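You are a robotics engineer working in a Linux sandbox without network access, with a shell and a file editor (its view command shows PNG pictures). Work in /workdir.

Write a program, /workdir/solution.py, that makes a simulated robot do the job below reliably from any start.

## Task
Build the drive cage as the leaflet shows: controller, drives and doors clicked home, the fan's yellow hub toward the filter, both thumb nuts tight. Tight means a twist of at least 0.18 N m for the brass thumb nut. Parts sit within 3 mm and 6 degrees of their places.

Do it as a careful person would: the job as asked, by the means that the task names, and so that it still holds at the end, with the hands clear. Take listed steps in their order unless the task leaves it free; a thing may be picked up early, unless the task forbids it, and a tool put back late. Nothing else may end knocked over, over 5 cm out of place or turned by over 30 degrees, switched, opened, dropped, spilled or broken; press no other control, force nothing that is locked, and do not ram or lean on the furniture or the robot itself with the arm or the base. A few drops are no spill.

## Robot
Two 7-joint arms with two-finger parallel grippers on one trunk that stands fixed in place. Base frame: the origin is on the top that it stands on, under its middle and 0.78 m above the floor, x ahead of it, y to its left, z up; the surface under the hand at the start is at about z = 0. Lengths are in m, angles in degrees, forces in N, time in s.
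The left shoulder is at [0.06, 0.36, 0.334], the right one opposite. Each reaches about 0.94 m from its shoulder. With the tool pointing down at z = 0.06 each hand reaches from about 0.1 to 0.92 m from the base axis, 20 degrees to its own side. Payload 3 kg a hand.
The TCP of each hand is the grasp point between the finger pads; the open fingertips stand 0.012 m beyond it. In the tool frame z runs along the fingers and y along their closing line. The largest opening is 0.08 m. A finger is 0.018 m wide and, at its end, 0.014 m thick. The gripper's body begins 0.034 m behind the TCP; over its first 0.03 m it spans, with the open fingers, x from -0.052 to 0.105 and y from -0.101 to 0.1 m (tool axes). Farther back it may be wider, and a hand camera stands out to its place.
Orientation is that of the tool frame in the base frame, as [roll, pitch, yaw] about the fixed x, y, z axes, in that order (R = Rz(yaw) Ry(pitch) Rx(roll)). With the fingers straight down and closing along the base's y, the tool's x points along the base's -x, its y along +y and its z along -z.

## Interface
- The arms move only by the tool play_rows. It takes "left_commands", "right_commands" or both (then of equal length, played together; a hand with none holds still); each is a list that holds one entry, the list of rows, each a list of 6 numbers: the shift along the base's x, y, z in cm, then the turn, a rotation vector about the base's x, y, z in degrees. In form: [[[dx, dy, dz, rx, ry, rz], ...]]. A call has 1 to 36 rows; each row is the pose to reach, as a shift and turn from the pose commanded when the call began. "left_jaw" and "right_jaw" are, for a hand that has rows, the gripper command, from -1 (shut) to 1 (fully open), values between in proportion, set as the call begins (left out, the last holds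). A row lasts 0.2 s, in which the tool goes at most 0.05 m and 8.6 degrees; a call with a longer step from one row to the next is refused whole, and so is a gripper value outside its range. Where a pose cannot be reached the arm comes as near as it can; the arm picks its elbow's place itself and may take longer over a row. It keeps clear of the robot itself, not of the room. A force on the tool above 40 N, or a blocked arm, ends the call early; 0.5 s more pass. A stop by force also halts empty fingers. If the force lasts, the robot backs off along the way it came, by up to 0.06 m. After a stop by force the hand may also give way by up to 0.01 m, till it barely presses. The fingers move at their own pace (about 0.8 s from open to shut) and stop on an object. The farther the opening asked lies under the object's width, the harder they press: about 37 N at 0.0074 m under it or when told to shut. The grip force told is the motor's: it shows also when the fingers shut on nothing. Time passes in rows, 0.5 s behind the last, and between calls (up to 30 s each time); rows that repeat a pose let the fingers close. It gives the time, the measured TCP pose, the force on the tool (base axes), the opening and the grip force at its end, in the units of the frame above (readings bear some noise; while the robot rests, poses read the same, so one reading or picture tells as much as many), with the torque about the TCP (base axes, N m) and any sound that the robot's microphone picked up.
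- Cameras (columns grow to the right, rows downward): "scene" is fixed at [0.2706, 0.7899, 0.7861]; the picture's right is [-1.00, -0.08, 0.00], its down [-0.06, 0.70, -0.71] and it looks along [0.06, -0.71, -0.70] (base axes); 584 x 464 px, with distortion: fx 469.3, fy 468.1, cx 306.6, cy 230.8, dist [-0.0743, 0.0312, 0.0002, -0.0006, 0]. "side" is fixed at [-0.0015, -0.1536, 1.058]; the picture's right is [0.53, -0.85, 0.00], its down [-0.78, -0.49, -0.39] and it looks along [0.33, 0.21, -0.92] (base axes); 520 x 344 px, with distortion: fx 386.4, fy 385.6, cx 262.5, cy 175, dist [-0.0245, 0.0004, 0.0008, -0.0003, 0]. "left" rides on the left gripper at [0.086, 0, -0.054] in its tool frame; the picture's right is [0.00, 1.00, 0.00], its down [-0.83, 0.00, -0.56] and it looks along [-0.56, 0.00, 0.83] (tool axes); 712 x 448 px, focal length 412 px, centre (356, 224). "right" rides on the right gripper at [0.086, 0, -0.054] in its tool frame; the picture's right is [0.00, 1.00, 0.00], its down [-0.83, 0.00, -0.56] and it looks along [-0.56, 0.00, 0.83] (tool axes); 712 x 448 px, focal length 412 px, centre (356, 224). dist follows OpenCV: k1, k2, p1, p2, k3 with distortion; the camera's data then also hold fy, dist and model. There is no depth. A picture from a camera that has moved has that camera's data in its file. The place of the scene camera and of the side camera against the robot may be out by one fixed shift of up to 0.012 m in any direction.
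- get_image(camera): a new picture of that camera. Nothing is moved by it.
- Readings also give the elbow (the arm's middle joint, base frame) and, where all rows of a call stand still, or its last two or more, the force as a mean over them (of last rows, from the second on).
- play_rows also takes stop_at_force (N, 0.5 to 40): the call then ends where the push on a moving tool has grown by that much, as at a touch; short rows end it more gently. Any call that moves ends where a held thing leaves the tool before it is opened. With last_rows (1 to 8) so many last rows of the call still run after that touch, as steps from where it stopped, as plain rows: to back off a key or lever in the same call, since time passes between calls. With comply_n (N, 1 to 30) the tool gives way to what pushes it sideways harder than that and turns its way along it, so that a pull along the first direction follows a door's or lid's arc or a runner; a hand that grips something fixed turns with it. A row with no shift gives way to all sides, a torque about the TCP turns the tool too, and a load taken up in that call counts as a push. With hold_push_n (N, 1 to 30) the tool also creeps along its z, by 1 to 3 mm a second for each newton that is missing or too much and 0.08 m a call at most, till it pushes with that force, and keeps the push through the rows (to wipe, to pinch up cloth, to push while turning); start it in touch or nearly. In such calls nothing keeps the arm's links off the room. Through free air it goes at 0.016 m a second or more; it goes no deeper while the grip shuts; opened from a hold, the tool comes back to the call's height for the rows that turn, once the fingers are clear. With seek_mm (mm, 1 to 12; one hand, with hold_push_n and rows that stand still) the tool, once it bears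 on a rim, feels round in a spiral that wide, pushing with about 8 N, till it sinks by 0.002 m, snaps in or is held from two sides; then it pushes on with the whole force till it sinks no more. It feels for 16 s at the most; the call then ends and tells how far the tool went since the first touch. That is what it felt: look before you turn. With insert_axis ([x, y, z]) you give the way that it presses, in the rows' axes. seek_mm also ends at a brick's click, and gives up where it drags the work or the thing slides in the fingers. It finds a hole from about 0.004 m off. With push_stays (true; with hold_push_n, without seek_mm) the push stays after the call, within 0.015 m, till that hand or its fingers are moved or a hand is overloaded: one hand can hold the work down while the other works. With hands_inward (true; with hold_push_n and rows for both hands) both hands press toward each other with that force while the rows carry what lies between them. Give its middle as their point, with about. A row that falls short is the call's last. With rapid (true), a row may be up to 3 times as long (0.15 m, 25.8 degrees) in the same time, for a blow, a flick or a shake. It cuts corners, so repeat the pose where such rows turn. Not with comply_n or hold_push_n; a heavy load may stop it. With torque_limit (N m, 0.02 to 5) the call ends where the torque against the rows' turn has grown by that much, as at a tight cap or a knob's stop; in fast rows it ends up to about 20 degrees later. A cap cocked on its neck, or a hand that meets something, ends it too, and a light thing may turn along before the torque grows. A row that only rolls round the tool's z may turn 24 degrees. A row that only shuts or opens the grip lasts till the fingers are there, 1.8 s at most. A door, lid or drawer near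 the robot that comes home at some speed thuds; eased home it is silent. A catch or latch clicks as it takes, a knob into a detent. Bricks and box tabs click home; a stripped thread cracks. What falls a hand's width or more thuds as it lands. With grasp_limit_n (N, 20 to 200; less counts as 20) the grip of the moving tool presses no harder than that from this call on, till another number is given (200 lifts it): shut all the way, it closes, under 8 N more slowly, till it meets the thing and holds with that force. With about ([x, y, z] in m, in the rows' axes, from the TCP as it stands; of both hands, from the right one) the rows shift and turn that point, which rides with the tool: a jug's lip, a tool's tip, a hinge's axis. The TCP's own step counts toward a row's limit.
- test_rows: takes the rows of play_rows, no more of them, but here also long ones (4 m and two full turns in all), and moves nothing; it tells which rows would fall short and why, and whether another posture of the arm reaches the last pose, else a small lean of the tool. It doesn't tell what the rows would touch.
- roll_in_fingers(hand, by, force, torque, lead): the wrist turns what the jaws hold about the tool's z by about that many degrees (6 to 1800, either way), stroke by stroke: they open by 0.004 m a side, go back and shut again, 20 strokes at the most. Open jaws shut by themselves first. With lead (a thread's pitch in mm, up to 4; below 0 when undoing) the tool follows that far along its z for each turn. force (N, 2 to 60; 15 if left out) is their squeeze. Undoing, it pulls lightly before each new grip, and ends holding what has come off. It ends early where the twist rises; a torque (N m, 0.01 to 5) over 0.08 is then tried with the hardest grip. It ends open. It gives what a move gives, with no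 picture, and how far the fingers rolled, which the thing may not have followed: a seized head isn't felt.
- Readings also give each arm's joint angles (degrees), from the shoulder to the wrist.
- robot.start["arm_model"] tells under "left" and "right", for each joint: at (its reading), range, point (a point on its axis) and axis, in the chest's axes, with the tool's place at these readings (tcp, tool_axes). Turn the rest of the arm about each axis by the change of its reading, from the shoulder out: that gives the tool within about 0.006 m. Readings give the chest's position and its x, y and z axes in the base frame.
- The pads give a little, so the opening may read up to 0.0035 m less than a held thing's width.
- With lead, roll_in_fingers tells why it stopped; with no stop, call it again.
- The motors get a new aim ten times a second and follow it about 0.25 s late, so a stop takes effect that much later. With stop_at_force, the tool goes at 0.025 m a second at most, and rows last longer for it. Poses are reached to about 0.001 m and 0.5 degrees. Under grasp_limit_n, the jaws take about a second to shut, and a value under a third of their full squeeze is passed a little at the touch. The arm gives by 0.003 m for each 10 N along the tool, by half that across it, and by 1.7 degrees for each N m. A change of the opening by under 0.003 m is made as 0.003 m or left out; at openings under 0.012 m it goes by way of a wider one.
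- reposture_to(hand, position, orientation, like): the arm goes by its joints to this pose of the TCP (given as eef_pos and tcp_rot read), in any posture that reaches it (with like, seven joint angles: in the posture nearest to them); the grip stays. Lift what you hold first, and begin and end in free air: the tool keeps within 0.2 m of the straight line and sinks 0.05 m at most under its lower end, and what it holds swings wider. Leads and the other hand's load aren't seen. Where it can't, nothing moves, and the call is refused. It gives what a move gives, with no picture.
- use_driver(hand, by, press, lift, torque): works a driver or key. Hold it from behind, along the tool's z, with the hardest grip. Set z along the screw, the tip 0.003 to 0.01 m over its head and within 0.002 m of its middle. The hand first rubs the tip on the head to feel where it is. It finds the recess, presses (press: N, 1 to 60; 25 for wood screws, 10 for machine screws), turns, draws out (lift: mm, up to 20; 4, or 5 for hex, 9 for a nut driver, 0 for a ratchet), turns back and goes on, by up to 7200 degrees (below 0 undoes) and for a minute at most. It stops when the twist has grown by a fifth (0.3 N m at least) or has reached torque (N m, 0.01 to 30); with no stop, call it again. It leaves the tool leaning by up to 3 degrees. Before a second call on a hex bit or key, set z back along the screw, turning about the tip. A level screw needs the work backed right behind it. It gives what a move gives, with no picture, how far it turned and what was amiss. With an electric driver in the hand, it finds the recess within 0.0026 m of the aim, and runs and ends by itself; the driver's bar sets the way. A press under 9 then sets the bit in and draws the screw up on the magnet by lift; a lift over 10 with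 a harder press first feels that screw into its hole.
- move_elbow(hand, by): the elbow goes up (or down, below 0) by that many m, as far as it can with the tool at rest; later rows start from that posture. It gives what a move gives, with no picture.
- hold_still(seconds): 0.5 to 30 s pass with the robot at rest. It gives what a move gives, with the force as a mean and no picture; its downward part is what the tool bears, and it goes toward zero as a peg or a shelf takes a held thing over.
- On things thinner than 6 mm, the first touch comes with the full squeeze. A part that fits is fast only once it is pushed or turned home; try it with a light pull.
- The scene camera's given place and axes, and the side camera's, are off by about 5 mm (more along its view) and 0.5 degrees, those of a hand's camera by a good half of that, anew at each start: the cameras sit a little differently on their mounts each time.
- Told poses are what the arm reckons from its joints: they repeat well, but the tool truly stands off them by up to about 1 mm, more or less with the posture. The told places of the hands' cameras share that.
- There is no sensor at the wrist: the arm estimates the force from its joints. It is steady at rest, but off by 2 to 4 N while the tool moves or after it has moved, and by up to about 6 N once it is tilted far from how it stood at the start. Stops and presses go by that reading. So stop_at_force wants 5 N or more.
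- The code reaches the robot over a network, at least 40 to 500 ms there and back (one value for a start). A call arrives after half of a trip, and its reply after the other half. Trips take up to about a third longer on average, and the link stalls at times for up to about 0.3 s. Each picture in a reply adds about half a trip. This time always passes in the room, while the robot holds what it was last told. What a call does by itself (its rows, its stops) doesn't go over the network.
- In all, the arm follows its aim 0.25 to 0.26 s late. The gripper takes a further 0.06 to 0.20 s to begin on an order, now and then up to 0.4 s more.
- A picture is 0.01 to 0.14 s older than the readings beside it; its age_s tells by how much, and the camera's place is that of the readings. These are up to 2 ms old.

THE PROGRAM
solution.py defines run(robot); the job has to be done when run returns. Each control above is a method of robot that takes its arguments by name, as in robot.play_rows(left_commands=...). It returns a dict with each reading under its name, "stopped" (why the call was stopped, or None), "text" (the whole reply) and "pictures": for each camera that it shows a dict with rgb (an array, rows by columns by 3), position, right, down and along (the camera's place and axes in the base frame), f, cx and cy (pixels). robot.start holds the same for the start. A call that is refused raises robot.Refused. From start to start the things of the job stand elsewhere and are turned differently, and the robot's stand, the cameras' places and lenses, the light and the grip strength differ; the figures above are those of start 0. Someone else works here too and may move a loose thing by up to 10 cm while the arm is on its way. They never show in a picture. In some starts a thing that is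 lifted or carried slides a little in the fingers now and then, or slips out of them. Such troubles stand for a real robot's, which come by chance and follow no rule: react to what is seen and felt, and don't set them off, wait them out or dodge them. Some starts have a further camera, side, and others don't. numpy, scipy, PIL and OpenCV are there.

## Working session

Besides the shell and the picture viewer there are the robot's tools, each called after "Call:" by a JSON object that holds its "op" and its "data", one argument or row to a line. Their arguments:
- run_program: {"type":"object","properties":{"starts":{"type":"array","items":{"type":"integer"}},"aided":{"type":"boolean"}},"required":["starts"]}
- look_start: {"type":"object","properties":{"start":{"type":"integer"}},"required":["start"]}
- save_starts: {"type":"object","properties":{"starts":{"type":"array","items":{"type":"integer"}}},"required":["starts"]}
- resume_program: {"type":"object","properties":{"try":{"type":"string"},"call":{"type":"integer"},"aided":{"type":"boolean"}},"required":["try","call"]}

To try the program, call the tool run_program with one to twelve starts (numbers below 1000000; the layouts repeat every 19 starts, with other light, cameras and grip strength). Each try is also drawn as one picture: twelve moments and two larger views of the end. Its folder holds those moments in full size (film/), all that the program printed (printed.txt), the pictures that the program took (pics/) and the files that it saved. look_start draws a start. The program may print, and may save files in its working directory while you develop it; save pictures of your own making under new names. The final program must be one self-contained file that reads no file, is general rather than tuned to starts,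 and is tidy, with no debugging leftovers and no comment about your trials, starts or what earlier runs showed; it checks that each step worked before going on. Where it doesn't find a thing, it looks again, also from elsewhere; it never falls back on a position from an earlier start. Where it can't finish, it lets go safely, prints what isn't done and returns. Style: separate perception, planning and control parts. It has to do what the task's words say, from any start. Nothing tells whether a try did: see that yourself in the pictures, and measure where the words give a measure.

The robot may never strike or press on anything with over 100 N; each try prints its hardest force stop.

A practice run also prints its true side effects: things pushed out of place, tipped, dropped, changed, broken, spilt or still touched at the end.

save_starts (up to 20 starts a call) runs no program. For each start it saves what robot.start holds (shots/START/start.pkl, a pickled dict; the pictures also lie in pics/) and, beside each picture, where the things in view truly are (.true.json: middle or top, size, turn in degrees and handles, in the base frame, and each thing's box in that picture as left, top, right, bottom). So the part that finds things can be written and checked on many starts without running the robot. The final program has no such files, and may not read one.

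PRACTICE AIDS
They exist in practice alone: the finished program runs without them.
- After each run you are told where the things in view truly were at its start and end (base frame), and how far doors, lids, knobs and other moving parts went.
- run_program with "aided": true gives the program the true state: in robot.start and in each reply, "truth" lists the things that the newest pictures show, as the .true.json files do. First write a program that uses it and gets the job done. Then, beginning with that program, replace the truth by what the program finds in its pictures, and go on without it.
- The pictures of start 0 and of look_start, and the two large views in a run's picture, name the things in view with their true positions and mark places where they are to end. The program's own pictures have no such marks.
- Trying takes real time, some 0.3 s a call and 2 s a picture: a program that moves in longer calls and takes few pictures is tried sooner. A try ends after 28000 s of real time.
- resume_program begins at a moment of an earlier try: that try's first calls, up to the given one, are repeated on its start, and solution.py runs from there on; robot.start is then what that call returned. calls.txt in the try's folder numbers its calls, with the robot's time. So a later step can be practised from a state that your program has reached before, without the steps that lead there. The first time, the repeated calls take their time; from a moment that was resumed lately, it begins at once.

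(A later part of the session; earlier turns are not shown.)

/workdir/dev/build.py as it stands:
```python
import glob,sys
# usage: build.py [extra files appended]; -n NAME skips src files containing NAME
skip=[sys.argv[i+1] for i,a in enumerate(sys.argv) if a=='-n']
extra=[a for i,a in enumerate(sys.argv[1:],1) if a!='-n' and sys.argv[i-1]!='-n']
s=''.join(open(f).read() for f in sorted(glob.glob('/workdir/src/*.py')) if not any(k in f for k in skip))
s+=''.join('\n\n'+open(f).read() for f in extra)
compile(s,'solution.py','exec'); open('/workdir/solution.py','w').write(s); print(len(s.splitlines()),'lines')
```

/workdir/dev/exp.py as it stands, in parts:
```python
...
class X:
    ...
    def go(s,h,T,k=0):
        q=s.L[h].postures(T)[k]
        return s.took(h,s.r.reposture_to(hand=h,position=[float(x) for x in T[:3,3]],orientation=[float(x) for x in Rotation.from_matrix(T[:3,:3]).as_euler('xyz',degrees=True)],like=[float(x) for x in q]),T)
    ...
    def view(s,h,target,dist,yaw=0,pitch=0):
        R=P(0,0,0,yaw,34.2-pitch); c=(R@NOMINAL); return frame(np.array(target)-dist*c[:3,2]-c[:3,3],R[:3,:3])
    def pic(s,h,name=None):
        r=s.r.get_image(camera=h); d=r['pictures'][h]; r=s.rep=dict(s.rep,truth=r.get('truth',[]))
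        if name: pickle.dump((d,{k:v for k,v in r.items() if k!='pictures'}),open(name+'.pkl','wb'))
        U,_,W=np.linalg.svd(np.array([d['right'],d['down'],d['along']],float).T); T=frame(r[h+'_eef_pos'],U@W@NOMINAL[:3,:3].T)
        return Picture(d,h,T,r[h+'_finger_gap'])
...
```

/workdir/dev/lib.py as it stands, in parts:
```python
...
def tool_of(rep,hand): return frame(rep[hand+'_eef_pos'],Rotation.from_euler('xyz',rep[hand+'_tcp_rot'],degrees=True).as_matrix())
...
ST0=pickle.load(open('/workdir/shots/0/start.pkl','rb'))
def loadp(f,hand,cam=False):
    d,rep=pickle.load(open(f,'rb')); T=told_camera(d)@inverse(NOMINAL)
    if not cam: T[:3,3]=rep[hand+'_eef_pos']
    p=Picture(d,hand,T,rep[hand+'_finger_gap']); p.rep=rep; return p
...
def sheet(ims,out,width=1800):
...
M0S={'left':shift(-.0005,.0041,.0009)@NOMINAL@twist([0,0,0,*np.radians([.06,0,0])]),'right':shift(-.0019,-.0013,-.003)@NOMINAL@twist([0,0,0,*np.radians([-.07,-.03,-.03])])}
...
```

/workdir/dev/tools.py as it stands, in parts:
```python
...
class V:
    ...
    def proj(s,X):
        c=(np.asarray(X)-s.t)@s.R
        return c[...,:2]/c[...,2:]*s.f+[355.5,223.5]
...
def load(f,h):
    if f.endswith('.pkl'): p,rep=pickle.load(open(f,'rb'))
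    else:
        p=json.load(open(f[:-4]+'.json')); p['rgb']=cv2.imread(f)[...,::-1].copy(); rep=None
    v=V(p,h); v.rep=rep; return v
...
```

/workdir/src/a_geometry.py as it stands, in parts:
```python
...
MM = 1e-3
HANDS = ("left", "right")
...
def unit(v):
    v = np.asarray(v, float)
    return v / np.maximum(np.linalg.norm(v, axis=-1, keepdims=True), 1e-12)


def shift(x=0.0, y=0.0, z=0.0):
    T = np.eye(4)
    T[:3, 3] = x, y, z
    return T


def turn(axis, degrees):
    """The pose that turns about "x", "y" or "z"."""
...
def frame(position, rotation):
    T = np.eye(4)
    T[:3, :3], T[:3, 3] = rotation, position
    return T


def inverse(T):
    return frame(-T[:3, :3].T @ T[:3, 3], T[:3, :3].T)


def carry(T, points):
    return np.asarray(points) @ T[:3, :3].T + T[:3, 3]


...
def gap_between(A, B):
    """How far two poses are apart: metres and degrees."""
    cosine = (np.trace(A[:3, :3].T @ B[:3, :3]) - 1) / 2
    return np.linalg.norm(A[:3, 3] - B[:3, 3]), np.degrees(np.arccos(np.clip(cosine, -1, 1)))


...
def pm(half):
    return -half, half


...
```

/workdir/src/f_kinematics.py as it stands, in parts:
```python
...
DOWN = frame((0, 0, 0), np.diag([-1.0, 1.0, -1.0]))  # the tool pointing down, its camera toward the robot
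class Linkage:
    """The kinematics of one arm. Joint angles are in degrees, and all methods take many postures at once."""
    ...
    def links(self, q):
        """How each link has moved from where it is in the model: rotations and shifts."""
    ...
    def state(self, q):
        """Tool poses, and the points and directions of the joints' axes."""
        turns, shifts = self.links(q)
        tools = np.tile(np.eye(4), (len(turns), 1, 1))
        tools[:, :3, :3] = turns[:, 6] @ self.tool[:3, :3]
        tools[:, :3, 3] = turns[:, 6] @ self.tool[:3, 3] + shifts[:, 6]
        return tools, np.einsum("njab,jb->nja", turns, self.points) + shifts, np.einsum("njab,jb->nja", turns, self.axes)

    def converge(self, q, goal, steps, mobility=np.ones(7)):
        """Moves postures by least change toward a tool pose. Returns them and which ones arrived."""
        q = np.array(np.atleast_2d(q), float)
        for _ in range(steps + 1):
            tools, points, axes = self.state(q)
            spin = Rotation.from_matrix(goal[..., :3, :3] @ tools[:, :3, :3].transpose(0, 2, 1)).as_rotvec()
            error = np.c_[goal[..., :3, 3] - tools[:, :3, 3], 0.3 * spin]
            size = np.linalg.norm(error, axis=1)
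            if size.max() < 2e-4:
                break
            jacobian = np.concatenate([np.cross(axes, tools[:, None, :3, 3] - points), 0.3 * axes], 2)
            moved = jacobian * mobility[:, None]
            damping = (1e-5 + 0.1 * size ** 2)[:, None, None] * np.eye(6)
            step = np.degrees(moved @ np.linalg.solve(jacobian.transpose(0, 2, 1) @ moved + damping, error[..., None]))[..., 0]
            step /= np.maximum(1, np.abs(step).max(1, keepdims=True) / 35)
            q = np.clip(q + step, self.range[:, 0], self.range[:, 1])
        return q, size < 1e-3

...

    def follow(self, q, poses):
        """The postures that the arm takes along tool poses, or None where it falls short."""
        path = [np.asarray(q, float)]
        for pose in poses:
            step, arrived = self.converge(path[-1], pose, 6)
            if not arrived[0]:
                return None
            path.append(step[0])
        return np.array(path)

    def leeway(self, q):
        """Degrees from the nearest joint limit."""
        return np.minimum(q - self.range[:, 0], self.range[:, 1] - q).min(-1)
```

```bash
cd /workdir
ls runs/011_start0/film | head -20; python3 - <<'EOF'
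s=open('src/f_kinematics.py').read()
a=s.index('    def converge('); b=s.index('    def leeway(')
s=s[:a]+'''    def follow(self, q, poses):
        """The postures that the arm takes along tool poses, by least change; None where it falls short."""
        path = [np.asarray(q, float)]
        for goal in poses:
            q = path[-1]
            for _ in range(8):
                (tool,), (points,), (axes,) = self.state(q)
                error = np.r_[goal[:3, 3] - tool[:3, 3], cv2.Rodrigues(goal[:3, :3] @ tool[:3, :3].T)[0].ravel()]
                if np.linalg.norm(error) < 5e-4:
                    break
                jacobian = np.c_[np.cross(axes, tool[:3, 3] - points), axes].T
                q = q + np.degrees(jacobian.T @ np.linalg.solve(jacobian @ jacobian.T + 1e-5 * np.eye(6), error))
            if np.linalg.norm(error) > 2e-3 or self.leeway(q) < 1.5 or np.abs(q - path[-1]).max() > 35:
                return None
            path.append(q)
        return np.array(path)

    def postures(self, goal):
        """All postures for a tool pose, found for a row of angles of the last joint; the easiest first."""
        shoulder, elbow, wrist = self.points[0], self.points[3], self.points[4]
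        last = np.radians(np.arange(self.range[6, 0] + 6, self.range[6, 1] - 5, 4.0) - self.zero[6])
        moved = goal @ inverse(self.tool)
        undo = self.spin(6, -last)
        sixth = moved[:3, :3] @ undo
        centre = carry(moved, self.points[6] + undo @ (wrist - self.points[6]))
        upper, fore = (v - self.axes[3] * (v @ self.axes[3]) for v in (shoulder - elbow, wrist - elbow))
        cosine = (upper @ upper + fore @ fore - np.sum((centre - shoulder) ** 2, 1)) / (
            2 * np.linalg.norm(upper) * np.linalg.norm(fore))
        folded = self.angle_about(3, fore, upper)
        bend = folded - np.sign(folded) * np.arccos(np.clip(cosine, -1, 1))
        seen_from_wrist = np.einsum("nba,nb->na", sixth, shoulder - centre)
        seen_from_forearm = elbow - wrist + self.spin(3, -bend) @ (shoulder - elbow)
        found = []
        for wrist_side, shoulder_side in itertools.product((-1, 1), repeat=2):
            q5, q6, wrist_fits = self.two_turns(4, 5, seen_from_wrist, seen_from_forearm, wrist_side)
            third = sixth @ self.spin(5, -q6) @ self.spin(4, -q5) @ self.spin(3, -bend)
            q1, q2, _ = self.two_turns(0, 1, np.tile(self.axes[2], (len(last), 1)), third @ self.axes[2], shoulder_side)
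            rest = self.spin(1, -q2) @ self.spin(0, -q1) @ third
            q3 = self.angle_about(2, self.axes[3], rest @ self.axes[3])
            q = self.zero + np.degrees(np.c_[q1, q2, q3, bend, q5, q6, last])
            q = (q - self.range.mean(1) + 180) % 360 - 180 + self.range.mean(1)
            found.append(q[wrist_fits & (np.abs(cosine) < 1) & (self.leeway(q) > 4)])
        found = np.vstack(found)
        return found[np.argsort(self.strain(found))] if len(found) else found

    def spin(self, joint, angles):
        angles, cross = angles[:, None, None], self.cross[joint]
        return np.eye(3) + np.sin(angles) * cross + (1 - np.cos(angles)) * (cross @ cross)

    def angle_about(self, joint, a, b):
        axis = self.axes[joint]
        return np.arctan2(np.cross(a, b) @ axis, np.sum(a * b, -1) - (a @ axis) * (b @ axis))

    def two_turns(self, outer, inner, a, b, side):
        """The angles of two joints at right angles that turn the vectors a into b."""
        u, v = self.axes[outer], self.axes[inner]
        rest = np.sum(a * a, 1) - (b @ u) ** 2 - (a @ v) ** 2
        between = np.outer(b @ u, u) + np.outer(a @ v, v) + side * np.outer(np.sqrt(np.abs(rest)), np.cross(u, v))
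        return self.angle_about(outer, between, b), self.angle_about(inner, a, between), rest > 0

    def strain(self, q):
        """How awkward postures are: a swung-out elbow, a twisted wrist, joints near their limits."""
        axes = self.state(q)[2]
        near = np.maximum(0, 1 - np.minimum(q - self.range[:, 0], self.range[:, 1] - q) / [30, 30, 30, 12, 30, 25, 30])
        return 1.5 * np.abs(axes[:, 3, 2]) + np.abs(q[:, 2]) / 200 + np.abs(q[:, 4]) / 300 + 2 * np.sum(near ** 2, 1)

'''+s[b:]
open('src/f_kinematics.py','w').write(s)
EOF
cat > /tmp/a.py <<'EOF'
exec(open('/workdir/dev/lib.py').read())
import time
st=ST0; chest=frame(st['chest position'],np.array(st['chest axes']).T)
L={h:Linkage(st['arm_model'][h],chest) for h in HANDS}
P=lambda x,y,z,yaw=0,lean=0: shift(x,y,z)@turn('z',yaw)@turn('y',lean)@DOWN
for h,T in (('left',P(.36,.4,.3)),('left',P(.2,.1,.3,-170,-30)),('right',P(.046,-.157,.02,90)),('right',P(.232,-.307,.02)),('left',P(.232,-.307,.02)),('right',P(.2,-.15,.25,180,35))):
    t=time.time(); Q=L[h].postures(T); print(round(time.time()-t,4),len(Q),Q[:2].round(),L[h].strain(Q[:2]) if len(Q) else '',max([gap_between(T,U)[0] for U in L[h].state(Q)[0]]) if len(Q) else '')
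EOF
python3 /tmp/a.py; cat > /tmp/e.py <<'EOF'
def run(robot):
    x=X(robot); print(robot.start['left_joint angles']); r=x.go('left',P(.3,.62,.2,170,-25)); print(r['left_joint angles'],r['t'])
EOF
python3 dev/build.py dev/exp.py /tmp/e.py
```

```text
00_89s.png
01_94s.png
02_100s.png
03_107s.png
04_114s.png
05_121s.png
06_135s.png
07_142s.png
08_150s.png
09_159s.png
10_167s.png
11_174s.png
0.002 48 [[ -7. -44.  -1. 163.  -1.  62.  -7.]
 [-13. -45.   5. 163.   4.  62. -11.]] [0.03 0.14] 8.56706066607687e-05
0.0019 51 [[  43.  -34.    4.  156.   27.   78. -135.]
 [  52.  -35.   -5.  156.   23.   76. -131.]] [0.16 0.18] 8.583206461115005e-05
0.0016 30 [[ 113.   17.   -1.  163.  133.    0. -111.]
 [ 111.   18.    1.  162.  136.   -0. -115.]] [0.47 0.48] 9.781069533159306e-05
0.0016 17 [[  43.   17.   -6.  166.  140.    3. -103.]
 [  40.   17.   -5.  165.  142.    2. -107.]] [0.81 0.82] 9.402452662996475e-05
0.0017 31 [[74. 50.  2. 91. -2. 39. 77.]
 [79. 50. -4. 91.  4. 39. 73.]] [0.06 0.11] 9.632883271712953e-05
0.0015 0 []  
600 lines
```

Call:
{"op": "run_program", "data": {
  "starts": [0],
  "aided": true
}}

```text
start 0: the program ran to its end; ended at 6 s after 1 calls; force stops 0; side effects: none; picture: runs/012_start0/film.png
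truly, at the start (base frame, m): cage fan middle [0.305, -0.248, 0.043], turned -73.0 degrees; dust filter middle [0.377, 0.466, 0.072], turned -97.0 degrees; lock bar middle [0.463, -0.129, 0.019], turned -96.0 degrees; slim drive middle [0.358, 0.312, 0.058], turned -97.0 degrees; slim drive middle [0.362, 0.341, 0.058], turned -97.0 degrees; slim drive middle [0.365, 0.371, 0.058], turned -97.0 degrees; slim drive middle [0.369, 0.401, 0.058], turned -97.0 degrees; bay door middle [0.512, 0.17, 0.011], turned -63.0 degrees; bay door middle [0.229, 0.133, 0.011], turned 138.0 degrees; bay door middle [0.232, -0.307, 0.011], turned 63.0 degrees; bay door middle [0.466, 0.066, 0.011], turned -8.0 degrees; brass thumb nut middle [0.179, 0.045, 0.007], turned -82.0 degrees; brass thumb nut middle [0.532, -0.161, 0.007], turned -49.0 degrees; controller board middle [0.373, 0.43, 0.063], turned -97.0 degrees; drive cage leaflet middle [0.695, 0.067, 0.133], turned -89.0 degrees; lock bar rest middle [0.443, -0.127, 0.008], turned -96.0 degrees
truly, at the end (base frame, m): cage fan middle [0.305, -0.248, 0.043], turned -73.0 degrees; dust filter middle [0.377, 0.466, 0.072], turned -97.0 degrees; lock bar middle [0.463, -0.129, 0.019], turned -96.0 degrees; slim drive middle [0.358, 0.312, 0.058], turned -97.0 degrees; slim drive middle [0.362, 0.341, 0.058], turned -97.0 degrees; slim drive middle [0.365, 0.371, 0.058], turned -97.0 degrees; slim drive middle [0.369, 0.401, 0.058], turned -97.0 degrees; bay door middle [0.512, 0.17, 0.011], turned -63.0 degrees; bay door middle [0.229, 0.133, 0.011], turned 138.0 degrees; bay door middle [0.232, -0.307, 0.011], turned 63.0 degrees; bay door middle [0.466, 0.066, 0.011], turned -8.0 degrees; brass thumb nut middle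 [0.179, 0.045, 0.007], turned -82.0 degrees; brass thumb nut middle [0.532, -0.161, 0.007], turned -49.0 degrees; controller board middle [0.373, 0.43, 0.063], turned -97.0 degrees; chipset heat sink middle [0.28, 0.75, 0.017], turned -90.0 degrees; beeper middle [0.38, 0.734, 0.017], turned -90.0 degrees
[12.1, -7.5, 5.0, 125.6, 0.7, 61.8, 16.7]
[33.8, -36.2, -71.9, 148.5, -50.4, 77.9, -191.5] 5.6
```

```bash
cd /workdir && cat > src/g_clearance.py <<'EOF'


class Boxes:
    """A set of boxes, each with its centre, its axes (as columns) and its half sides."""

    def __init__(self, centres, axes, halves):
        self.centres, self.axes, self.halves = centres.reshape(-1, 3), axes.reshape(-1, 3, 3), halves.reshape(-1, 3)

    @classmethod
    def spanning(cls, *spans_mm, margin=0.0):
        spans = np.array(spans_mm, float).reshape(-1, 3, 2) * MM
        return cls(spans.mean(2), np.tile(np.eye(3), (len(spans), 1, 1)), np.ptp(spans, axis=2) / 2 + margin * MM)

    @classmethod
    def around(cls, shape):
        return cls.spanning(*[np.c_[s.corners.min(0), s.corners.max(0)] / MM for s in shape.solids])

    def __add__(self, other):
        return Boxes(np.r_[self.centres, other.centres], np.r_[self.axes, other.axes], np.r_[self.halves, other.halves])

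    def grown(self, margin_mm):
        return Boxes(self.centres, self.axes, self.halves + margin_mm * MM)

    def at(self, poses):
        """The set placed at one pose, or one copy at each of many."""
        poses = np.reshape(poses, (-1, 4, 4))
        centres = np.einsum("nab,mb->nma", poses[:, :3, :3], self.centres) + poses[:, None, :3, 3]
        return Boxes(centres, poses[:, None, :3, :3] @ self.axes, np.tile(self.halves, (len(poses), 1)))

    def clearances(self, other, far=0.03):
        """For each box the gap to the nearest of `other`: at most `far`, and below zero where they overlap."""
        local = np.abs(np.einsum("mna,nab->mnb", self.centres[:, None] - other.centres, other.axes))
        rough = np.linalg.norm(np.maximum(local - other.halves, 0), axis=2) - np.linalg.norm(self.halves, axis=1)[:, None]
        i, j = np.nonzero(rough < far)
        a, b = self.axes[i].transpose(0, 2, 1), other.axes[j].transpose(0, 2, 1)
        normals = np.concatenate([a, b, unit(np.cross(a[:, :, None], b[:, None]).reshape(-1, 9, 3))], 1)
        gaps = (np.abs(normals @ (other.centres[j] - self.centres[i])[..., None])
                - np.abs(normals @ self.axes[i]) @ self.halves[i, :, None]
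                - np.abs(normals @ other.axes[j]) @ other.halves[j, :, None])[..., 0]
        gaps[np.sum(normals ** 2, 2) < 0.5] = -1
        result = np.full(len(self.centres), far)
        np.minimum.at(result, i, gaps.max(1, initial=-1))
        return result

    def clearance(self, other):
        return self.clearances(other).min(initial=0.03)


NO_BOXES = Boxes.spanning()
PALM = Boxes.spanning((pm(22), pm(103), (-62, -34)), (pm(31), pm(103), (-100, -62)), (pm(30), pm(92), (-152, -100)),
                      ((-52, -20), pm(19), (-88, -46)), ((71, 113), pm(15), (-88, -45)), ((20, 75), pm(11), (-95, -56)),
                      (pm(45), pm(45), (-160, -98)), margin=3)


def finger_boxes(opening):
    face = opening / MM / 2
    return Boxes.spanning(*[(pm(width), (s * (face + inner), s * (face + outer)), span) for s in (-1, 1)
                            for width, inner, outer, span in ((9.2, 0, 14, (-6, 12.2)), (10, 0, 20, (-14, -6)),
                                                              (10.5, 0, 26.5, (-36, -14)))])


def hand_boxes(opening):
    return PALM + finger_boxes(opening)


class ArmBody:
    """The links of an arm as boxes, each with its margin."""

    def __init__(self, linkage):
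        self.linkage = linkage
        points, axes = linkage.points, linkage.axes
        upward = axes[2] * np.sign(axes[2] @ (points[3] - points[0]))
        forward = axes[4] * np.sign(axes[4] @ (points[4] - points[3]))

        def link(index, origin, y, z, *spans):
            pose = frame(origin, np.c_[np.cross(y, z), y, z])
            return index, Boxes.spanning(*spans, margin=8).at(pose)

        self.links = [
            link(0, points[0], axes[1], np.array([0, 0, 1.0]), (pm(56), pm(125), (-130, 56))),
            link(2, points[0], axes[3], upward, (pm(56), pm(56), (60, 330))),
            link(2, points[3], axes[3], upward, (pm(56), pm(112), pm(56))),
            link(4, points[4], axes[5], forward, (pm(54), pm(54), (-410, -170)), (pm(46), (-10, 130), (-200, 48))),
            link(5, points[4], axes[5], linkage.tool[:3, 2], (pm(46), pm(52), pm(48))),
            link(5, points[6], axes[5], linkage.tool[:3, 2], (pm(45), pm(45), (-84, 52)))]
        x, y = points[0, :2] / MM
        self.base = Boxes.spanning(((x - 160, x + 75), (y - 97, y + 97), (0, 65)),
                                   ((x - 130, x + 62), (y - 62, y + 62), (0, 210)), margin=3)

    def boxes(self, q, which=slice(None)):
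        turns, shifts = self.linkage.links(q)
        poses = np.tile(np.eye(4), turns.shape[:2] + (1, 1))
        poses[..., :3, :3], poses[..., :3, 3] = turns, shifts
        return sum((boxes.at(poses[:, index]) for index, boxes in self.links[which]), NO_BOXES)
EOF
cat >> dev/lib.py <<'EOF'
def draw_boxes(im,B,proj,col=(0,255,255)):
    sg=np.array(list(itertools.product((-1,1),repeat=3)))
    for c,A,h in zip(B.centres,B.axes,B.halves):
        X=c+(sg*h)@A.T
        for i in range(8):
            for j in range(i):
                if np.abs(sg[i]-sg[j]).sum()==2:
                    u,ok=proj(X[i]+np.linspace(0,1,8)[:,None]*(X[j]-X[i])); u=u[ok]
                    if len(u)>1: cv2.polylines(im,[np.round(u).astype(np.int32)],False,col,1,cv2.LINE_AA)
def proj_of(cam,f,c):
    def pj(X):
        l=carry(inverse(cam),X); return f*l[:,:2]/np.maximum(l[:,2:],1e-3)+c,l[:,2]>0.04
    return pj
def linkages(st):
    chest=frame(st['chest position'],np.array(st['chest axes']).T); return {h:Linkage(st['arm_model'][h],chest) for h in HANDS}
EOF
ls runs/012_start0/film; cat > /tmp/a.py <<'EOF'
exec(open('/workdir/dev/lib.py').read())
L=linkages(ST0); B={h:ArmBody(L[h]) for h in HANDS}; ims=[]
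for n in ('h0','h2','m0'):
    d,rep=pickle.load(open(f'runs/006_start0/{n}.pkl','rb')); p=loadp(f'runs/006_start0/{n}.pkl','left'); im=(255*(d['rgb'][...,::-1]/255)**.7).astype(np.uint8).copy()
    pj=proj_of(p.tool@M0S['left'],p.focal,p.centre)
    draw_boxes(im,B['right'].boxes(rep['right_joint angles']).grown(-8)+B['right'].base,pj); draw_boxes(im,(PALM.grown(-3)+finger_boxes(rep['right_finger_gap'])).at(tool_of(rep,'right')),pj,(255,0,255))
    ims.append(cv2.rotate(im,cv2.ROTATE_180))
fs=sorted(glob.glob('runs/012_start0/film/*.png')); print(cv2.imread(fs[0]).shape)
ims+=[cv2.imread(f) for f in fs[5:6]]
sheet(ims,'v/a.png',1430)
EOF
python3 /tmp/a.py
```

```text
00_0s.png
01_0s.png
02_0s.png
03_6s.png
04_6s.png
05_6s.png
06_6s.png
07_6s.png
08_6s.png
09_6s.png
10_6s.png
11_6s.png
(400, 640, 3)
```

View /workdir/v/a.png

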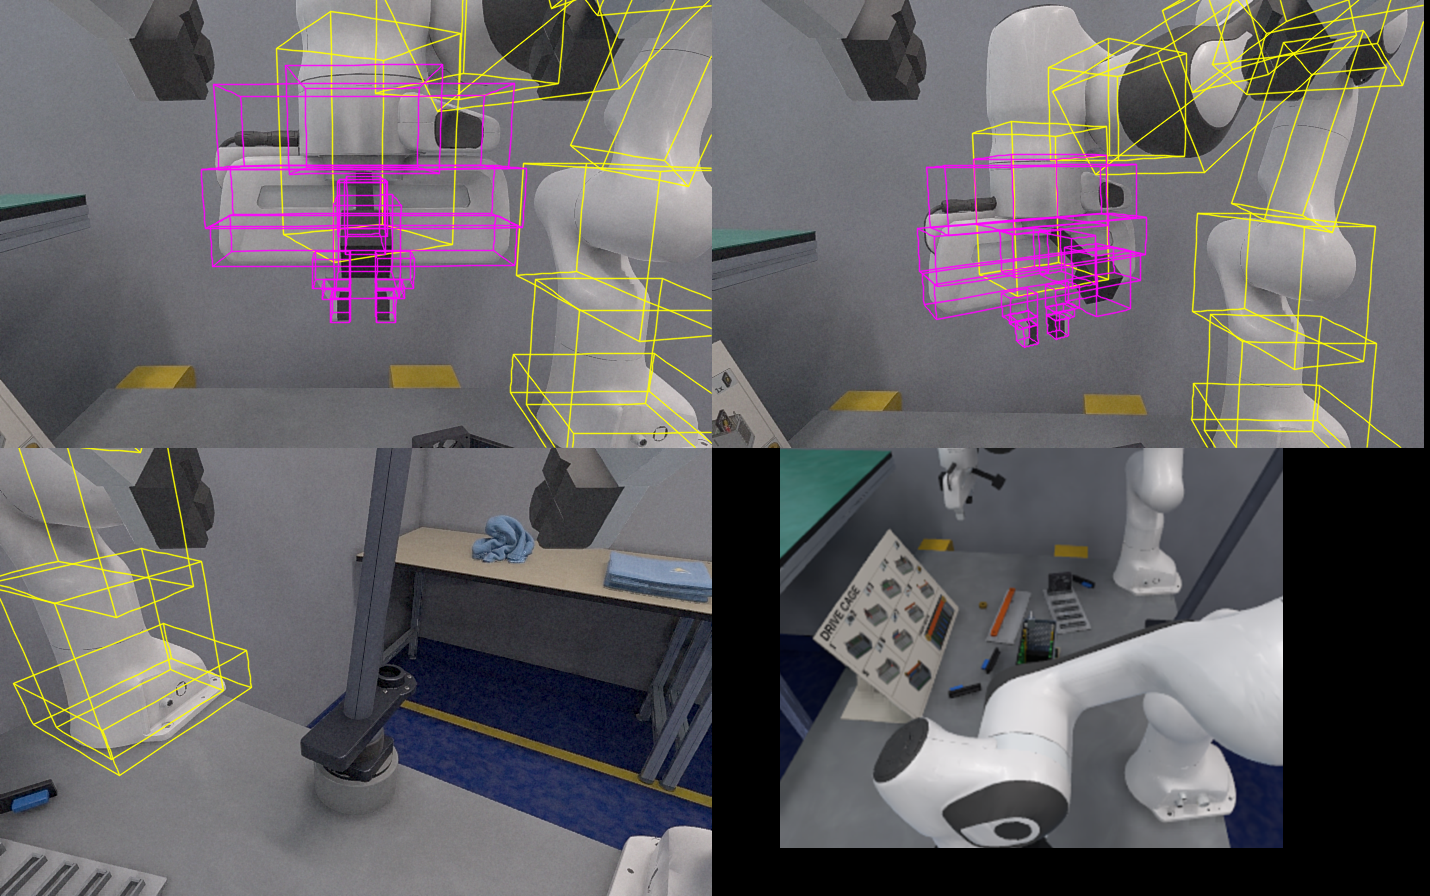

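```bash
cd /workdir
python3 - <<'EOF'
s=open('src/g_clearance.py').read()
s=s.replace('''        def link(index''','''        along = linkage.tool[:3, 2]
        knuckle = points[6] + along * ((points[4] - points[6]) @ along)

        def link(index''')
s=s.replace("link(5, points[4], axes[5], linkage.tool[:3, 2],","link(5, points[4], axes[5], along,").replace("link(5, points[6], axes[5], linkage.tool[:3, 2],","link(5, knuckle, axes[5], along,")
s=s.replace("((x - 130, x + 62), (y - 62, y + 62), (0, 210)), margin=3)","((x - 130, x + 62), (y - 62, y + 62), (0, 150)),\n                                   ((x - 62, x + 62), (y - 62, y + 62), (150, 390)), margin=3)")
open('src/g_clearance.py','w').write(s)
EOF
cat > /tmp/e.py <<'EOF'
def run(robot):
    x=X(robot); pickle.dump({k:v for k,v in robot.start.items() if k!='pictures'},open('start.pkl','wb'))
    V={'right':[((.36,-.36,0),.5,0,5),((.17,-.15,0),.5,0,-15),((.36,-.1,0),.5,0,0),((.56,-.15,0),.5,0,10),((.45,-.7,.1),.6,-70,60)],
       'left':[((.36,.40,0),.5,0,5),((.17,.1,0),.5,0,-15),((.36,.15,0),.5,0,0),((.56,.15,0),.5,0,10),((.7,.1,.25),.5,0,60)]}
    for h in ('right','left'):
        for k,v in enumerate(V[h]):
            x.go(h,x.view(h,*v)); x.pic(h,f'{h[0]}{k}')
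        x.go(h,P(.4,.42 if h=='left' else -.4,.4))
EOF
python3 dev/build.py dev/exp.py /tmp/e.py; cat > /tmp/a.py <<'EOF'
exec(open('/workdir/dev/lib.py').read()); exec(open('/workdir/dev/exp.py').read())
class R: start=ST0
x=X(R)
V={'right':[((.36,-.36,0),.5,0,5),((.17,-.15,0),.5,0,-15),((.36,-.1,0),.5,0,0),((.56,-.15,0),.5,0,10),((.45,-.7,.1),.6,-70,60)],
       'left':[((.36,.40,0),.5,0,5),((.17,.1,0),.5,0,-15),((.36,.15,0),.5,0,0),((.56,.15,0),.5,0,10),((.7,.1,.25),.5,0,60)]}
q={h:np.array(ST0[h+'_joint angles']) for h in HANDS}; B={h:ArmBody(x.L[h]) for h in HANDS}
for h in ('right','left'):
    o='left' if h=='right' else 'right'; O=B[o].boxes(q[o])+PALM.at(x.L[o].state(q[o])[0])
    for T in [x.view(h,*v) for v in V[h]]+[P(.4,.42 if h=='left' else -.4,.4)]:
        g=x.L[h].postures(T)[0]; Q=q[h]+np.linspace(0,1,20)[:,None]*(g-q[h]); S=B[h].boxes(Q,slice(1,None))+hand_boxes(.08).at(x.L[h].state(Q)[0])
        ext=(np.abs(S.axes)@S.halves[...,None])[...,0]; Hh=hand_boxes(.08).at(x.L[h].state(Q)[0]); eh=(np.abs(Hh.axes)@Hh.halves[...,None])[...,0]
        print(h,T[:3,3],g.round(),'clear',round(S.clearance(O),3),'ymin',(S.centres-ext)[:,1].min().round(2),'xmax',(S.centres+ext)[:,0].max().round(2),'zmin',(Hh.centres-eh)[:,2].min().round(2)); q[h]=g
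EOF
python3 /tmp/a.py
```

```text
704 lines
right [ 0.36 -0.36  0.41] [  3. -26.  -2. 131.  -1. 104.   1.] clear 0.03 ymin -0.49 xmax 0.62 zmin 0.3
right [ 0.31 -0.15  0.38] [ 26. -12.   0. 126.  21. 111.  25.] clear 0.03 ymin -0.5 xmax 0.59 zmin 0.37
right [ 0.4  -0.1   0.41] [ 39.  -4.  -9. 112.  16. 103.  29.] clear 0.03 ymin -0.49 xmax 0.63 zmin 0.37
right [ 0.53 -0.15  0.41] [12.  7.  9. 97.  8. 99. 21.] clear 0.03 ymin -0.47 xmax 0.71 zmin 0.39
right [ 0.31 -0.31  0.39] [ 14. -60.  13. 159. -14.  81.  93.] clear 0.03 ymin -0.54 xmax 0.71 zmin 0.37
right [ 0.4 -0.4  0.4] [ -7. -40.   0. 145.   0.  74.  -7.] clear 0.03 ymin -0.54 xmax 0.46 zmin 0.37
left [0.36 0.4  0.41] [-10. -26.   4. 131.  -2. 104.  -7.] clear 0.03 ymin 0.1 xmax 0.61 zmin 0.33
left [0.31 0.1  0.38] [ 24.  -8.   6. 122.  25. 109.  29.] clear 0.03 ymin -0.01 xmax 0.6 zmin 0.37
left [0.4  0.15 0.41] [ 36.  -8. -11. 116.  13. 104.  25.] clear 0.03 ymin -0.01 xmax 0.63 zmin 0.37
left [0.53 0.15 0.41] [12.  7.  9. 97.  8. 99. 21.] clear 0.03 ymin 0.04 xmax 0.71 zmin 0.39
left [0.37 0.1  0.49] [ 46. -40.   2. 139. -20.  64.  53.] clear 0.03 ymin -0.01 xmax 0.71 zmin 0.39
left [0.4  0.42 0.4 ] [-12. -39.   2. 145.   1.  74. -11.] clear 0.03 ymin -0.01 xmax 0.47 zmin 0.39
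```

```bash
cd /workdir && sed -i 's/((.56,-.15,0),.5,0,10)/((.56,-.15,0),.5,0,18)/; s/((.56,.15,0),.5,0,10)/((.56,.15,0),.5,0,18)/' /tmp/e.py && python3 dev/build.py dev/exp.py /tmp/e.py
```

```text
704 lines
```

Call:
{"op": "run_program", "data": {
  "starts": [0,1,2,3,4,5,6],
  "aided": true
}}

```text
start 0: the program ran to its end; ended at 22 s after 22 calls; force stops 0; side effects: none; picture: runs/013_start0/film.png
truly, at the start (base frame, m): cage fan middle [0.305, -0.248, 0.043], turned -73.0 degrees; dust filter middle [0.377, 0.466, 0.072], turned -97.0 degrees; lock bar middle [0.463, -0.129, 0.019], turned -96.0 degrees; slim drive middle [0.358, 0.312, 0.058], turned -97.0 degrees; slim drive middle [0.362, 0.341, 0.058], turned -97.0 degrees; slim drive middle [0.365, 0.371, 0.058], turned -97.0 degrees; slim drive middle [0.369, 0.401, 0.058], turned -97.0 degrees; bay door middle [0.512, 0.17, 0.011], turned -63.0 degrees; bay door middle [0.229, 0.133, 0.011], turned 138.0 degrees; bay door middle [0.232, -0.307, 0.011], turned 63.0 degrees; bay door middle [0.466, 0.066, 0.011], turned -8.0 degrees; brass thumb nut middle [0.179, 0.045, 0.007], turned -82.0 degrees; brass thumb nut middle [0.532, -0.161, 0.007], turned -49.0 degrees; controller board middle [0.373, 0.43, 0.063], turned -97.0 degrees; drive cage leaflet middle [0.695, 0.067, 0.133], turned -89.0 degrees; lock bar rest middle [0.443, -0.127, 0.008], turned -96.0 degrees
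truly, at the end (base frame, m): cage fan middle [0.305, -0.248, 0.043], turned -73.0 degrees; dust filter middle [0.377, 0.466, 0.072], turned -97.0 degrees; lock bar middle [0.463, -0.129, 0.019], turned -96.0 degrees; slim drive middle [0.358, 0.312, 0.058], turned -97.0 degrees; slim drive middle [0.362, 0.341, 0.058], turned -97.0 degrees; slim drive middle [0.365, 0.371, 0.058], turned -97.0 degrees; slim drive middle [0.369, 0.401, 0.058], turned -97.0 degrees; bay door middle [0.512, 0.17, 0.011], turned -63.0 degrees; bay door middle [0.229, 0.133, 0.011], turned 138.0 degrees; bay door middle [0.232, -0.307, 0.011], turned 63.0 degrees; bay door middle [0.466, 0.066, 0.011], turned -8.0 degrees; brass thumb nut middle [0.179, 0.045, 0.007], turned -82.0 degrees; brass thumb nut middle [0.532, -0.161, 0.007], turned -49.0 degrees; controller board middle [0.373, 0.43, 0.063], turned -97.0 degrees; drive rest middle [0.368, 0.389, 0.014], turned -97.0 degrees

start 1: the program ran to its end; ended at 29 s after 22 calls; force stops 0; side effects: none; picture: runs/013_start1/film.png
truly, at the start (base frame, m): cage fan middle [0.277, -0.179, 0.043], turned -92.0 degrees; dust filter middle [0.337, 0.574, 0.072], turned -106.0 degrees; lock bar middle [0.41, -0.105, 0.019], turned -90.0 degrees; slim drive middle [0.294, 0.424, 0.058], turned -106.0 degrees; slim drive middle [0.302, 0.453, 0.058], turned -106.0 degrees; slim drive middle [0.31, 0.482, 0.058], turned -106.0 degrees; slim drive middle [0.318, 0.511, 0.058], turned -106.0 degrees; bay door middle [0.565, -0.01, 0.011], turned -155.0 degrees; bay door middle [0.417, 0.232, 0.011], turned -55.0 degrees; bay door middle [0.188, -0.089, 0.011], turned 173.0 degrees; bay door middle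 [0.188, 0.066, 0.011], turned -179.0 degrees; brass thumb nut middle [0.468, 0.127, 0.007], turned 16.0 degrees; brass thumb nut middle [0.135, -0.235, 0.007], turned 66.0 degrees; controller board middle [0.327, 0.539, 0.063], turned -106.0 degrees; drive rest middle [0.315, 0.499, 0.014], turned -106.0 degrees; drive cage frame middle [0.29, 0.18, 0.083], turned -90.0 degrees
truly, at the end (base frame, m): cage fan middle [0.277, -0.179, 0.043], turned -92.0 degrees; dust filter middle [0.337, 0.574, 0.072], turned -106.0 degrees; lock bar middle [0.41, -0.105, 0.019], turned -90.0 degrees; slim drive middle [0.294, 0.424, 0.058], turned -106.0 degrees; slim drive middle [0.302, 0.453, 0.058], turned -106.0 degrees; slim drive middle [0.31, 0.482, 0.058], turned -106.0 degrees; slim drive middle [0.318, 0.511, 0.058], turned -106.0 degrees; bay door middle [0.565, -0.01, 0.011], turned -155.0 degrees; bay door middle [0.417, 0.232, 0.011], turned -55.0 degrees; bay door middle [0.188, -0.089, 0.011], turned 173.0 degrees; bay door middle [0.188, 0.066, 0.011], turned -179.0 degrees; brass thumb nut middle [0.468, 0.127, 0.007], turned 16.0 degrees; brass thumb nut middle [0.135, -0.235, 0.007], turned 66.0 degrees; controller board middle [0.327, 0.539, 0.063], turned -106.0 degrees; drive rest middle [0.315, 0.499, 0.014], turned -106.0 degrees; drive cage leaflet middle [0.651, 0.276, 0.133], turned -91.0 degrees

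start 2: the program ran to its end; ended at 22 s after 22 calls; force stops 0; side effects: none; picture: runs/013_start2/film.png
truly, at the start (base frame, m): cage fan middle [0.315, -0.328, 0.043], turned -90.0 degrees; dust filter middle [0.257, 0.396, 0.072], turned -96.0 degrees; lock bar middle [0.458, -0.297, 0.019], turned -88.0 degrees; slim drive middle [0.241, 0.241, 0.058], turned -96.0 degrees; slim drive middle [0.244, 0.271, 0.058], turned -96.0 degrees; slim drive middle [0.247, 0.3, 0.058], turned -96.0 degrees; slim drive middle [0.25, 0.33, 0.058], turned -96.0 degrees; bay door middle [0.233, -0.01, 0.011], turned -96.0 degrees; bay door middle [0.5, -0.073, 0.011], turned 108.0 degrees; bay door middle [0.355, -0.42, 0.011], turned 168.0 degrees; bay door middle [0.193, -0.245, 0.011], turned -90.0 degrees; brass thumb nut middle [0.528, -0.255, 0.007], turned -36.0 degrees; brass thumb nut middle [0.331, -0.113, 0.007], turned 52.0 degrees; controller board middle [0.253, 0.36, 0.063], turned -96.0 degrees; drive cage leaflet middle [0.709, -0.052, 0.133], turned -96.0 degrees; lock bar rest middle [0.438, -0.298, 0.008], turned -88.0 degrees
truly, at the end (base frame, m): cage fan middle [0.315, -0.328, 0.043], turned -90.0 degrees; dust filter middle [0.257, 0.396, 0.072], turned -96.0 degrees; lock bar middle [0.458, -0.297, 0.019], turned -88.0 degrees; slim drive middle [0.241, 0.241, 0.058], turned -96.0 degrees; slim drive middle [0.244, 0.271, 0.058], turned -96.0 degrees; slim drive middle [0.247, 0.3, 0.058], turned -96.0 degrees; slim drive middle [0.25, 0.33, 0.058], turned -96.0 degrees; bay door middle [0.233, -0.01, 0.011], turned -96.0 degrees; bay door middle [0.5, -0.073, 0.011], turned 108.0 degrees; bay door middle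 [0.355, -0.42, 0.011], turned 168.0 degrees; bay door middle [0.193, -0.245, 0.011], turned -90.0 degrees; brass thumb nut middle [0.528, -0.255, 0.007], turned -36.0 degrees; brass thumb nut middle [0.331, -0.113, 0.007], turned 52.0 degrees; controller board middle [0.253, 0.36, 0.063], turned -96.0 degrees; lock bar rest middle [0.438, -0.298, 0.008], turned -88.0 degrees; bay door rest middle [0.315, -0.25, 0.01], turned -90.0 degrees

start 3: the program ran to its end; ended at 27 s after 22 calls; force stops 0; side effects: none; picture: runs/013_start3/film.png
truly, at the start (base frame, m): cage fan middle [0.281, -0.347, 0.043], turned -86.0 degrees; dust filter middle [0.35, 0.294, 0.072], turned -55.0 degrees; lock bar middle [0.41, -0.305, 0.019], turned -90.0 degrees; slim drive middle [0.441, 0.167, 0.058], turned -55.0 degrees; slim drive middle [0.423, 0.191, 0.058], turned -55.0 degrees; slim drive middle [0.406, 0.216, 0.058], turned -55.0 degrees; slim drive middle [0.388, 0.24, 0.058], turned -55.0 degrees; bay door middle [0.481, -0.281, 0.011], turned 97.0 degrees; bay door middle [0.138, -0.066, 0.011], turned 7.0 degrees; bay door middle [0.174, -0.249, 0.013], turned 130.0 degrees; bay door middle [0.065, -0.09, 0.011], turned -131.0 degrees; brass thumb nut middle [0.228, -0.436, 0.007], turned 76.0 degrees; brass thumb nut middle [0.485, -0.228, 0.007], turned 30.0 degrees; controller board middle [0.371, 0.264, 0.063], turned -55.0 degrees; drive cage leaflet middle [0.657, 0.051, 0.133], turned -94.0 degrees; lock bar rest middle [0.39, -0.305, 0.008], turned -90.0 degrees
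truly, at the end (base frame, m): cage fan middle [0.281, -0.347, 0.043], turned -86.0 degrees; dust filter middle [0.35, 0.294, 0.072], turned -55.0 degrees; lock bar middle [0.41, -0.305, 0.019], turned -90.0 degrees; slim drive middle [0.441, 0.167, 0.058], turned -55.0 degrees; slim drive middle [0.423, 0.191, 0.058], turned -55.0 degrees; slim drive middle [0.406, 0.216, 0.058], turned -55.0 degrees; slim drive middle [0.388, 0.24, 0.058], turned -55.0 degrees; bay door middle [0.481, -0.281, 0.011], turned 97.0 degrees; bay door middle [0.138, -0.066, 0.011], turned 7.0 degrees; bay door middle [0.174, -0.249, 0.013], turned 130.0 degrees; bay door middle [0.065, -0.09, 0.011], turned -131.0 degrees; brass thumb nut middle [0.228, -0.436, 0.007], turned 76.0 degrees; brass thumb nut middle [0.485, -0.228, 0.007], turned 30.0 degrees; controller board middle [0.371, 0.264, 0.063], turned -55.0 degrees; lock bar rest middle [0.39, -0.305, 0.008], turned -90.0 degrees; bay door rest middle [0.276, -0.27, 0.01], turned -86.0 degrees

start 4: the program ran to its end; ended at 30 s after 22 calls; force stops 0; side effects: none; picture: runs/013_start4/film.png
truly, at the start (base frame, m): cage fan middle [0.28, -0.354, 0.043], turned -89.0 degrees; dust filter middle [0.337, 0.36, 0.072], turned -54.0 degrees; lock bar middle [0.432, -0.286, 0.019], turned -102.0 degrees; slim drive middle [0.429, 0.234, 0.058], turned -54.0 degrees; slim drive middle [0.412, 0.259, 0.058], turned -54.0 degrees; slim drive middle [0.394, 0.283, 0.058], turned -54.0 degrees; slim drive middle [0.376, 0.307, 0.058], turned -54.0 degrees; bay door middle [0.157, -0.14, 0.011], turned -51.0 degrees; bay door middle [0.163, 0.016, 0.011], turned 57.0 degrees; bay door middle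 [0.428, -0.037, 0.011], turned 109.0 degrees; bay door middle [0.408, -0.11, 0.011], turned -75.0 degrees; brass thumb nut middle [0.369, -0.32, 0.015], turned -160.0 degrees; brass thumb nut middle [0.198, -0.067, 0.007], turned 72.0 degrees; controller board middle [0.359, 0.331, 0.063], turned -54.0 degrees; drive cage leaflet middle [0.604, -0.077, 0.133], turned -93.0 degrees; drive rest middle [0.383, 0.297, 0.014], turned -54.0 degrees
truly, at the end (base frame, m): cage fan middle [0.28, -0.354, 0.043], turned -89.0 degrees; dust filter middle [0.337, 0.36, 0.072], turned -54.0 degrees; lock bar middle [0.432, -0.286, 0.019], turned -102.0 degrees; slim drive middle [0.429, 0.234, 0.058], turned -54.0 degrees; slim drive middle [0.412, 0.259, 0.058], turned -54.0 degrees; slim drive middle [0.394, 0.283, 0.058], turned -54.0 degrees; slim drive middle [0.376, 0.307, 0.058], turned -54.0 degrees; bay door middle [0.157, -0.14, 0.011], turned -51.0 degrees; bay door middle [0.163, 0.016, 0.011], turned 57.0 degrees; bay door middle [0.428, -0.037, 0.011], turned 109.0 degrees; bay door middle [0.408, -0.11, 0.011], turned -75.0 degrees; brass thumb nut middle [0.369, -0.32, 0.015], turned -160.0 degrees; brass thumb nut middle [0.198, -0.067, 0.007], turned 72.0 degrees; controller board middle [0.359, 0.331, 0.063], turned -54.0 degrees; drive rest middle [0.383, 0.297, 0.014], turned -54.0 degrees; lock bar rest middle [0.413, -0.282, 0.008], turned -102.0 degrees

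start 5: the program ran to its end; ended at 30 s after 22 calls; force stops 0; side effects: none; picture: runs/013_start5/film.png
truly, at the start (base frame, m): cage fan middle [0.192, -0.186, 0.043], turned -112.0 degrees; dust filter middle [0.332, 0.502, 0.072], turned -85.0 degrees; lock bar middle [0.447, -0.191, 0.019], turned -104.0 degrees; slim drive middle [0.347, 0.347, 0.058], turned -85.0 degrees; slim drive middle [0.344, 0.377, 0.058], turned -85.0 degrees; slim drive middle [0.341, 0.407, 0.058], turned -85.0 degrees; slim drive middle [0.338, 0.437, 0.058], turned -85.0 degrees; bay door middle [0.568, -0.016, 0.011], turned -52.0 degrees; bay door middle [0.187, -0.101, 0.018], turned 70.0 degrees; bay door middle [0.55, -0.175, 0.011], turned -1.0 degrees; bay door middle [0.185, -0.236, 0.011], turned 61.0 degrees; brass thumb nut middle [0.511, 0.174, 0.007], turned 54.0 degrees; brass thumb nut middle [0.461, 0.122, 0.007], turned 125.0 degrees; controller board middle [0.335, 0.466, 0.063], turned -85.0 degrees; lock bar rest middle [0.427, -0.186, 0.008], turned -104.0 degrees; drive rest middle [0.339, 0.425, 0.014], turned -85.0 degrees
truly, at the end (base frame, m): cage fan middle [0.192, -0.186, 0.043], turned -112.0 degrees; dust filter middle [0.332, 0.502, 0.072], turned -85.0 degrees; lock bar middle [0.447, -0.191, 0.019], turned -104.0 degrees; slim drive middle [0.347, 0.347, 0.058], turned -85.0 degrees; slim drive middle [0.344, 0.377, 0.058], turned -85.0 degrees; slim drive middle [0.341, 0.407, 0.058], turned -85.0 degrees; slim drive middle [0.338, 0.437, 0.058], turned -85.0 degrees; bay door middle [0.568, -0.016, 0.011], turned -52.0 degrees; bay door middle [0.187, -0.101, 0.018], turned 70.0 degrees; bay door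 middle [0.55, -0.175, 0.011], turned -1.0 degrees; bay door middle [0.185, -0.236, 0.011], turned 61.0 degrees; brass thumb nut middle [0.511, 0.174, 0.007], turned 54.0 degrees; brass thumb nut middle [0.461, 0.122, 0.007], turned 125.0 degrees; controller board middle [0.335, 0.466, 0.063], turned -85.0 degrees; drive rest middle [0.339, 0.425, 0.014], turned -85.0 degrees

start 6: the program crashed; ended at 5 s after 5 calls; force stops 0; side effects: none; picture: runs/013_start6/film.png
truly, at the start (base frame, m): cage fan middle [0.315, -0.428, 0.043], turned -90.0 degrees; dust filter middle [0.252, 0.303, 0.072], turned -88.0 degrees; lock bar middle [0.484, -0.325, 0.019], turned -89.0 degrees; slim drive middle [0.259, 0.147, 0.058], turned -88.0 degrees; slim drive middle [0.258, 0.177, 0.058], turned -88.0 degrees; slim drive middle [0.256, 0.207, 0.058], turned -88.0 degrees; slim drive middle [0.255, 0.237, 0.058], turned -88.0 degrees; bay door middle [0.284, -0.522, 0.011], turned -126.0 degrees; bay door middle [0.342, -0.224, 0.013], turned -98.0 degrees; bay door middle [0.242, -0.201, 0.011], turned -88.0 degrees; bay door middle [0.203, -0.435, 0.011], turned -115.0 degrees; brass thumb nut middle [0.22, -0.082, 0.007], turned -43.0 degrees; brass thumb nut middle [0.593, -0.363, 0.007], turned 40.0 degrees; controller board middle [0.254, 0.266, 0.063], turned -88.0 degrees; drive cage frame middle [0.34, -0.07, 0.083], turned -90.0 degrees; lock bar rest middle [0.464, -0.326, 0.008], turned -89.0 degrees
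truly, at the end (base frame, m): cage fan middle [0.315, -0.428, 0.043], turned -90.0 degrees; dust filter middle [0.252, 0.303, 0.072], turned -88.0 degrees; lock bar middle [0.484, -0.325, 0.019], turned -89.0 degrees; slim drive middle [0.259, 0.147, 0.058], turned -88.0 degrees; slim drive middle [0.258, 0.177, 0.058], turned -88.0 degrees; slim drive middle [0.256, 0.207, 0.058], turned -88.0 degrees; slim drive middle [0.255, 0.237, 0.058], turned -88.0 degrees; bay door middle [0.284, -0.522, 0.011], turned -126.0 degrees; bay door middle [0.342, -0.224, 0.013], turned -98.0 degrees; bay door middle [0.242, -0.201, 0.011], turned -88.0 degrees; bay door middle [0.203, -0.435, 0.011], turned -115.0 degrees; brass thumb nut middle [0.22, -0.082, 0.007], turned -43.0 degrees; brass thumb nut middle [0.593, -0.363, 0.007], turned 40.0 degrees; controller board middle [0.254, 0.266, 0.063], turned -88.0 degrees; drive cage frame middle [0.34, -0.07, 0.083], turned -90.0 degrees; drive cage leaflet middle [0.701, -0.092, 0.133], turned -98.0 degrees
Traceback (most recent call last):
  File "solution.py", line 703, in run
    x.go(h,x.view(h,*v)); x.pic(h,f'{h[0]}{k}')
    ~~~~^^^^^^^^^^^^^^^^
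  File "solution.py", line 677, in go
    return s.took(h,s.r.reposture_to(hand=h,position=[float(x) for x in T[:3,3]],orientation=[float(x) for x in Rotation.from_matrix(T[:3,:3]).as_euler('xyz',degrees=True)],like=[float(x) for x in q]),T)
                    ~~~~~~~~~~~~~~~~^^^^^^^^^^^^^^^^^^^^^^^^^^^^^^^^^^^^^^^^^^^^^^^^^^^^^^^^^^^^^^^^^^^^^^^^^^^^^^^^^^^^^^^^^^^^^^^^^^^^^^^^^^^^^^^^^^^^^^^^^^^^^^^^^^^^^^^^^^^^^^^^^^^^^^^^^^^^^^^^^^^^
Refused: it found no way there; nothing moved
```

```bash
cd /workdir; ls runs | tail -8; ls runs/$(ls runs | tail -1)
```

```text
012_start0
013_start0
013_start1
013_start2
013_start3
013_start4
013_start5
013_start6
calls.txt
film
film.png
pics
printed.txt
r0.pkl
r1.pkl
solution.py
start.pkl
```

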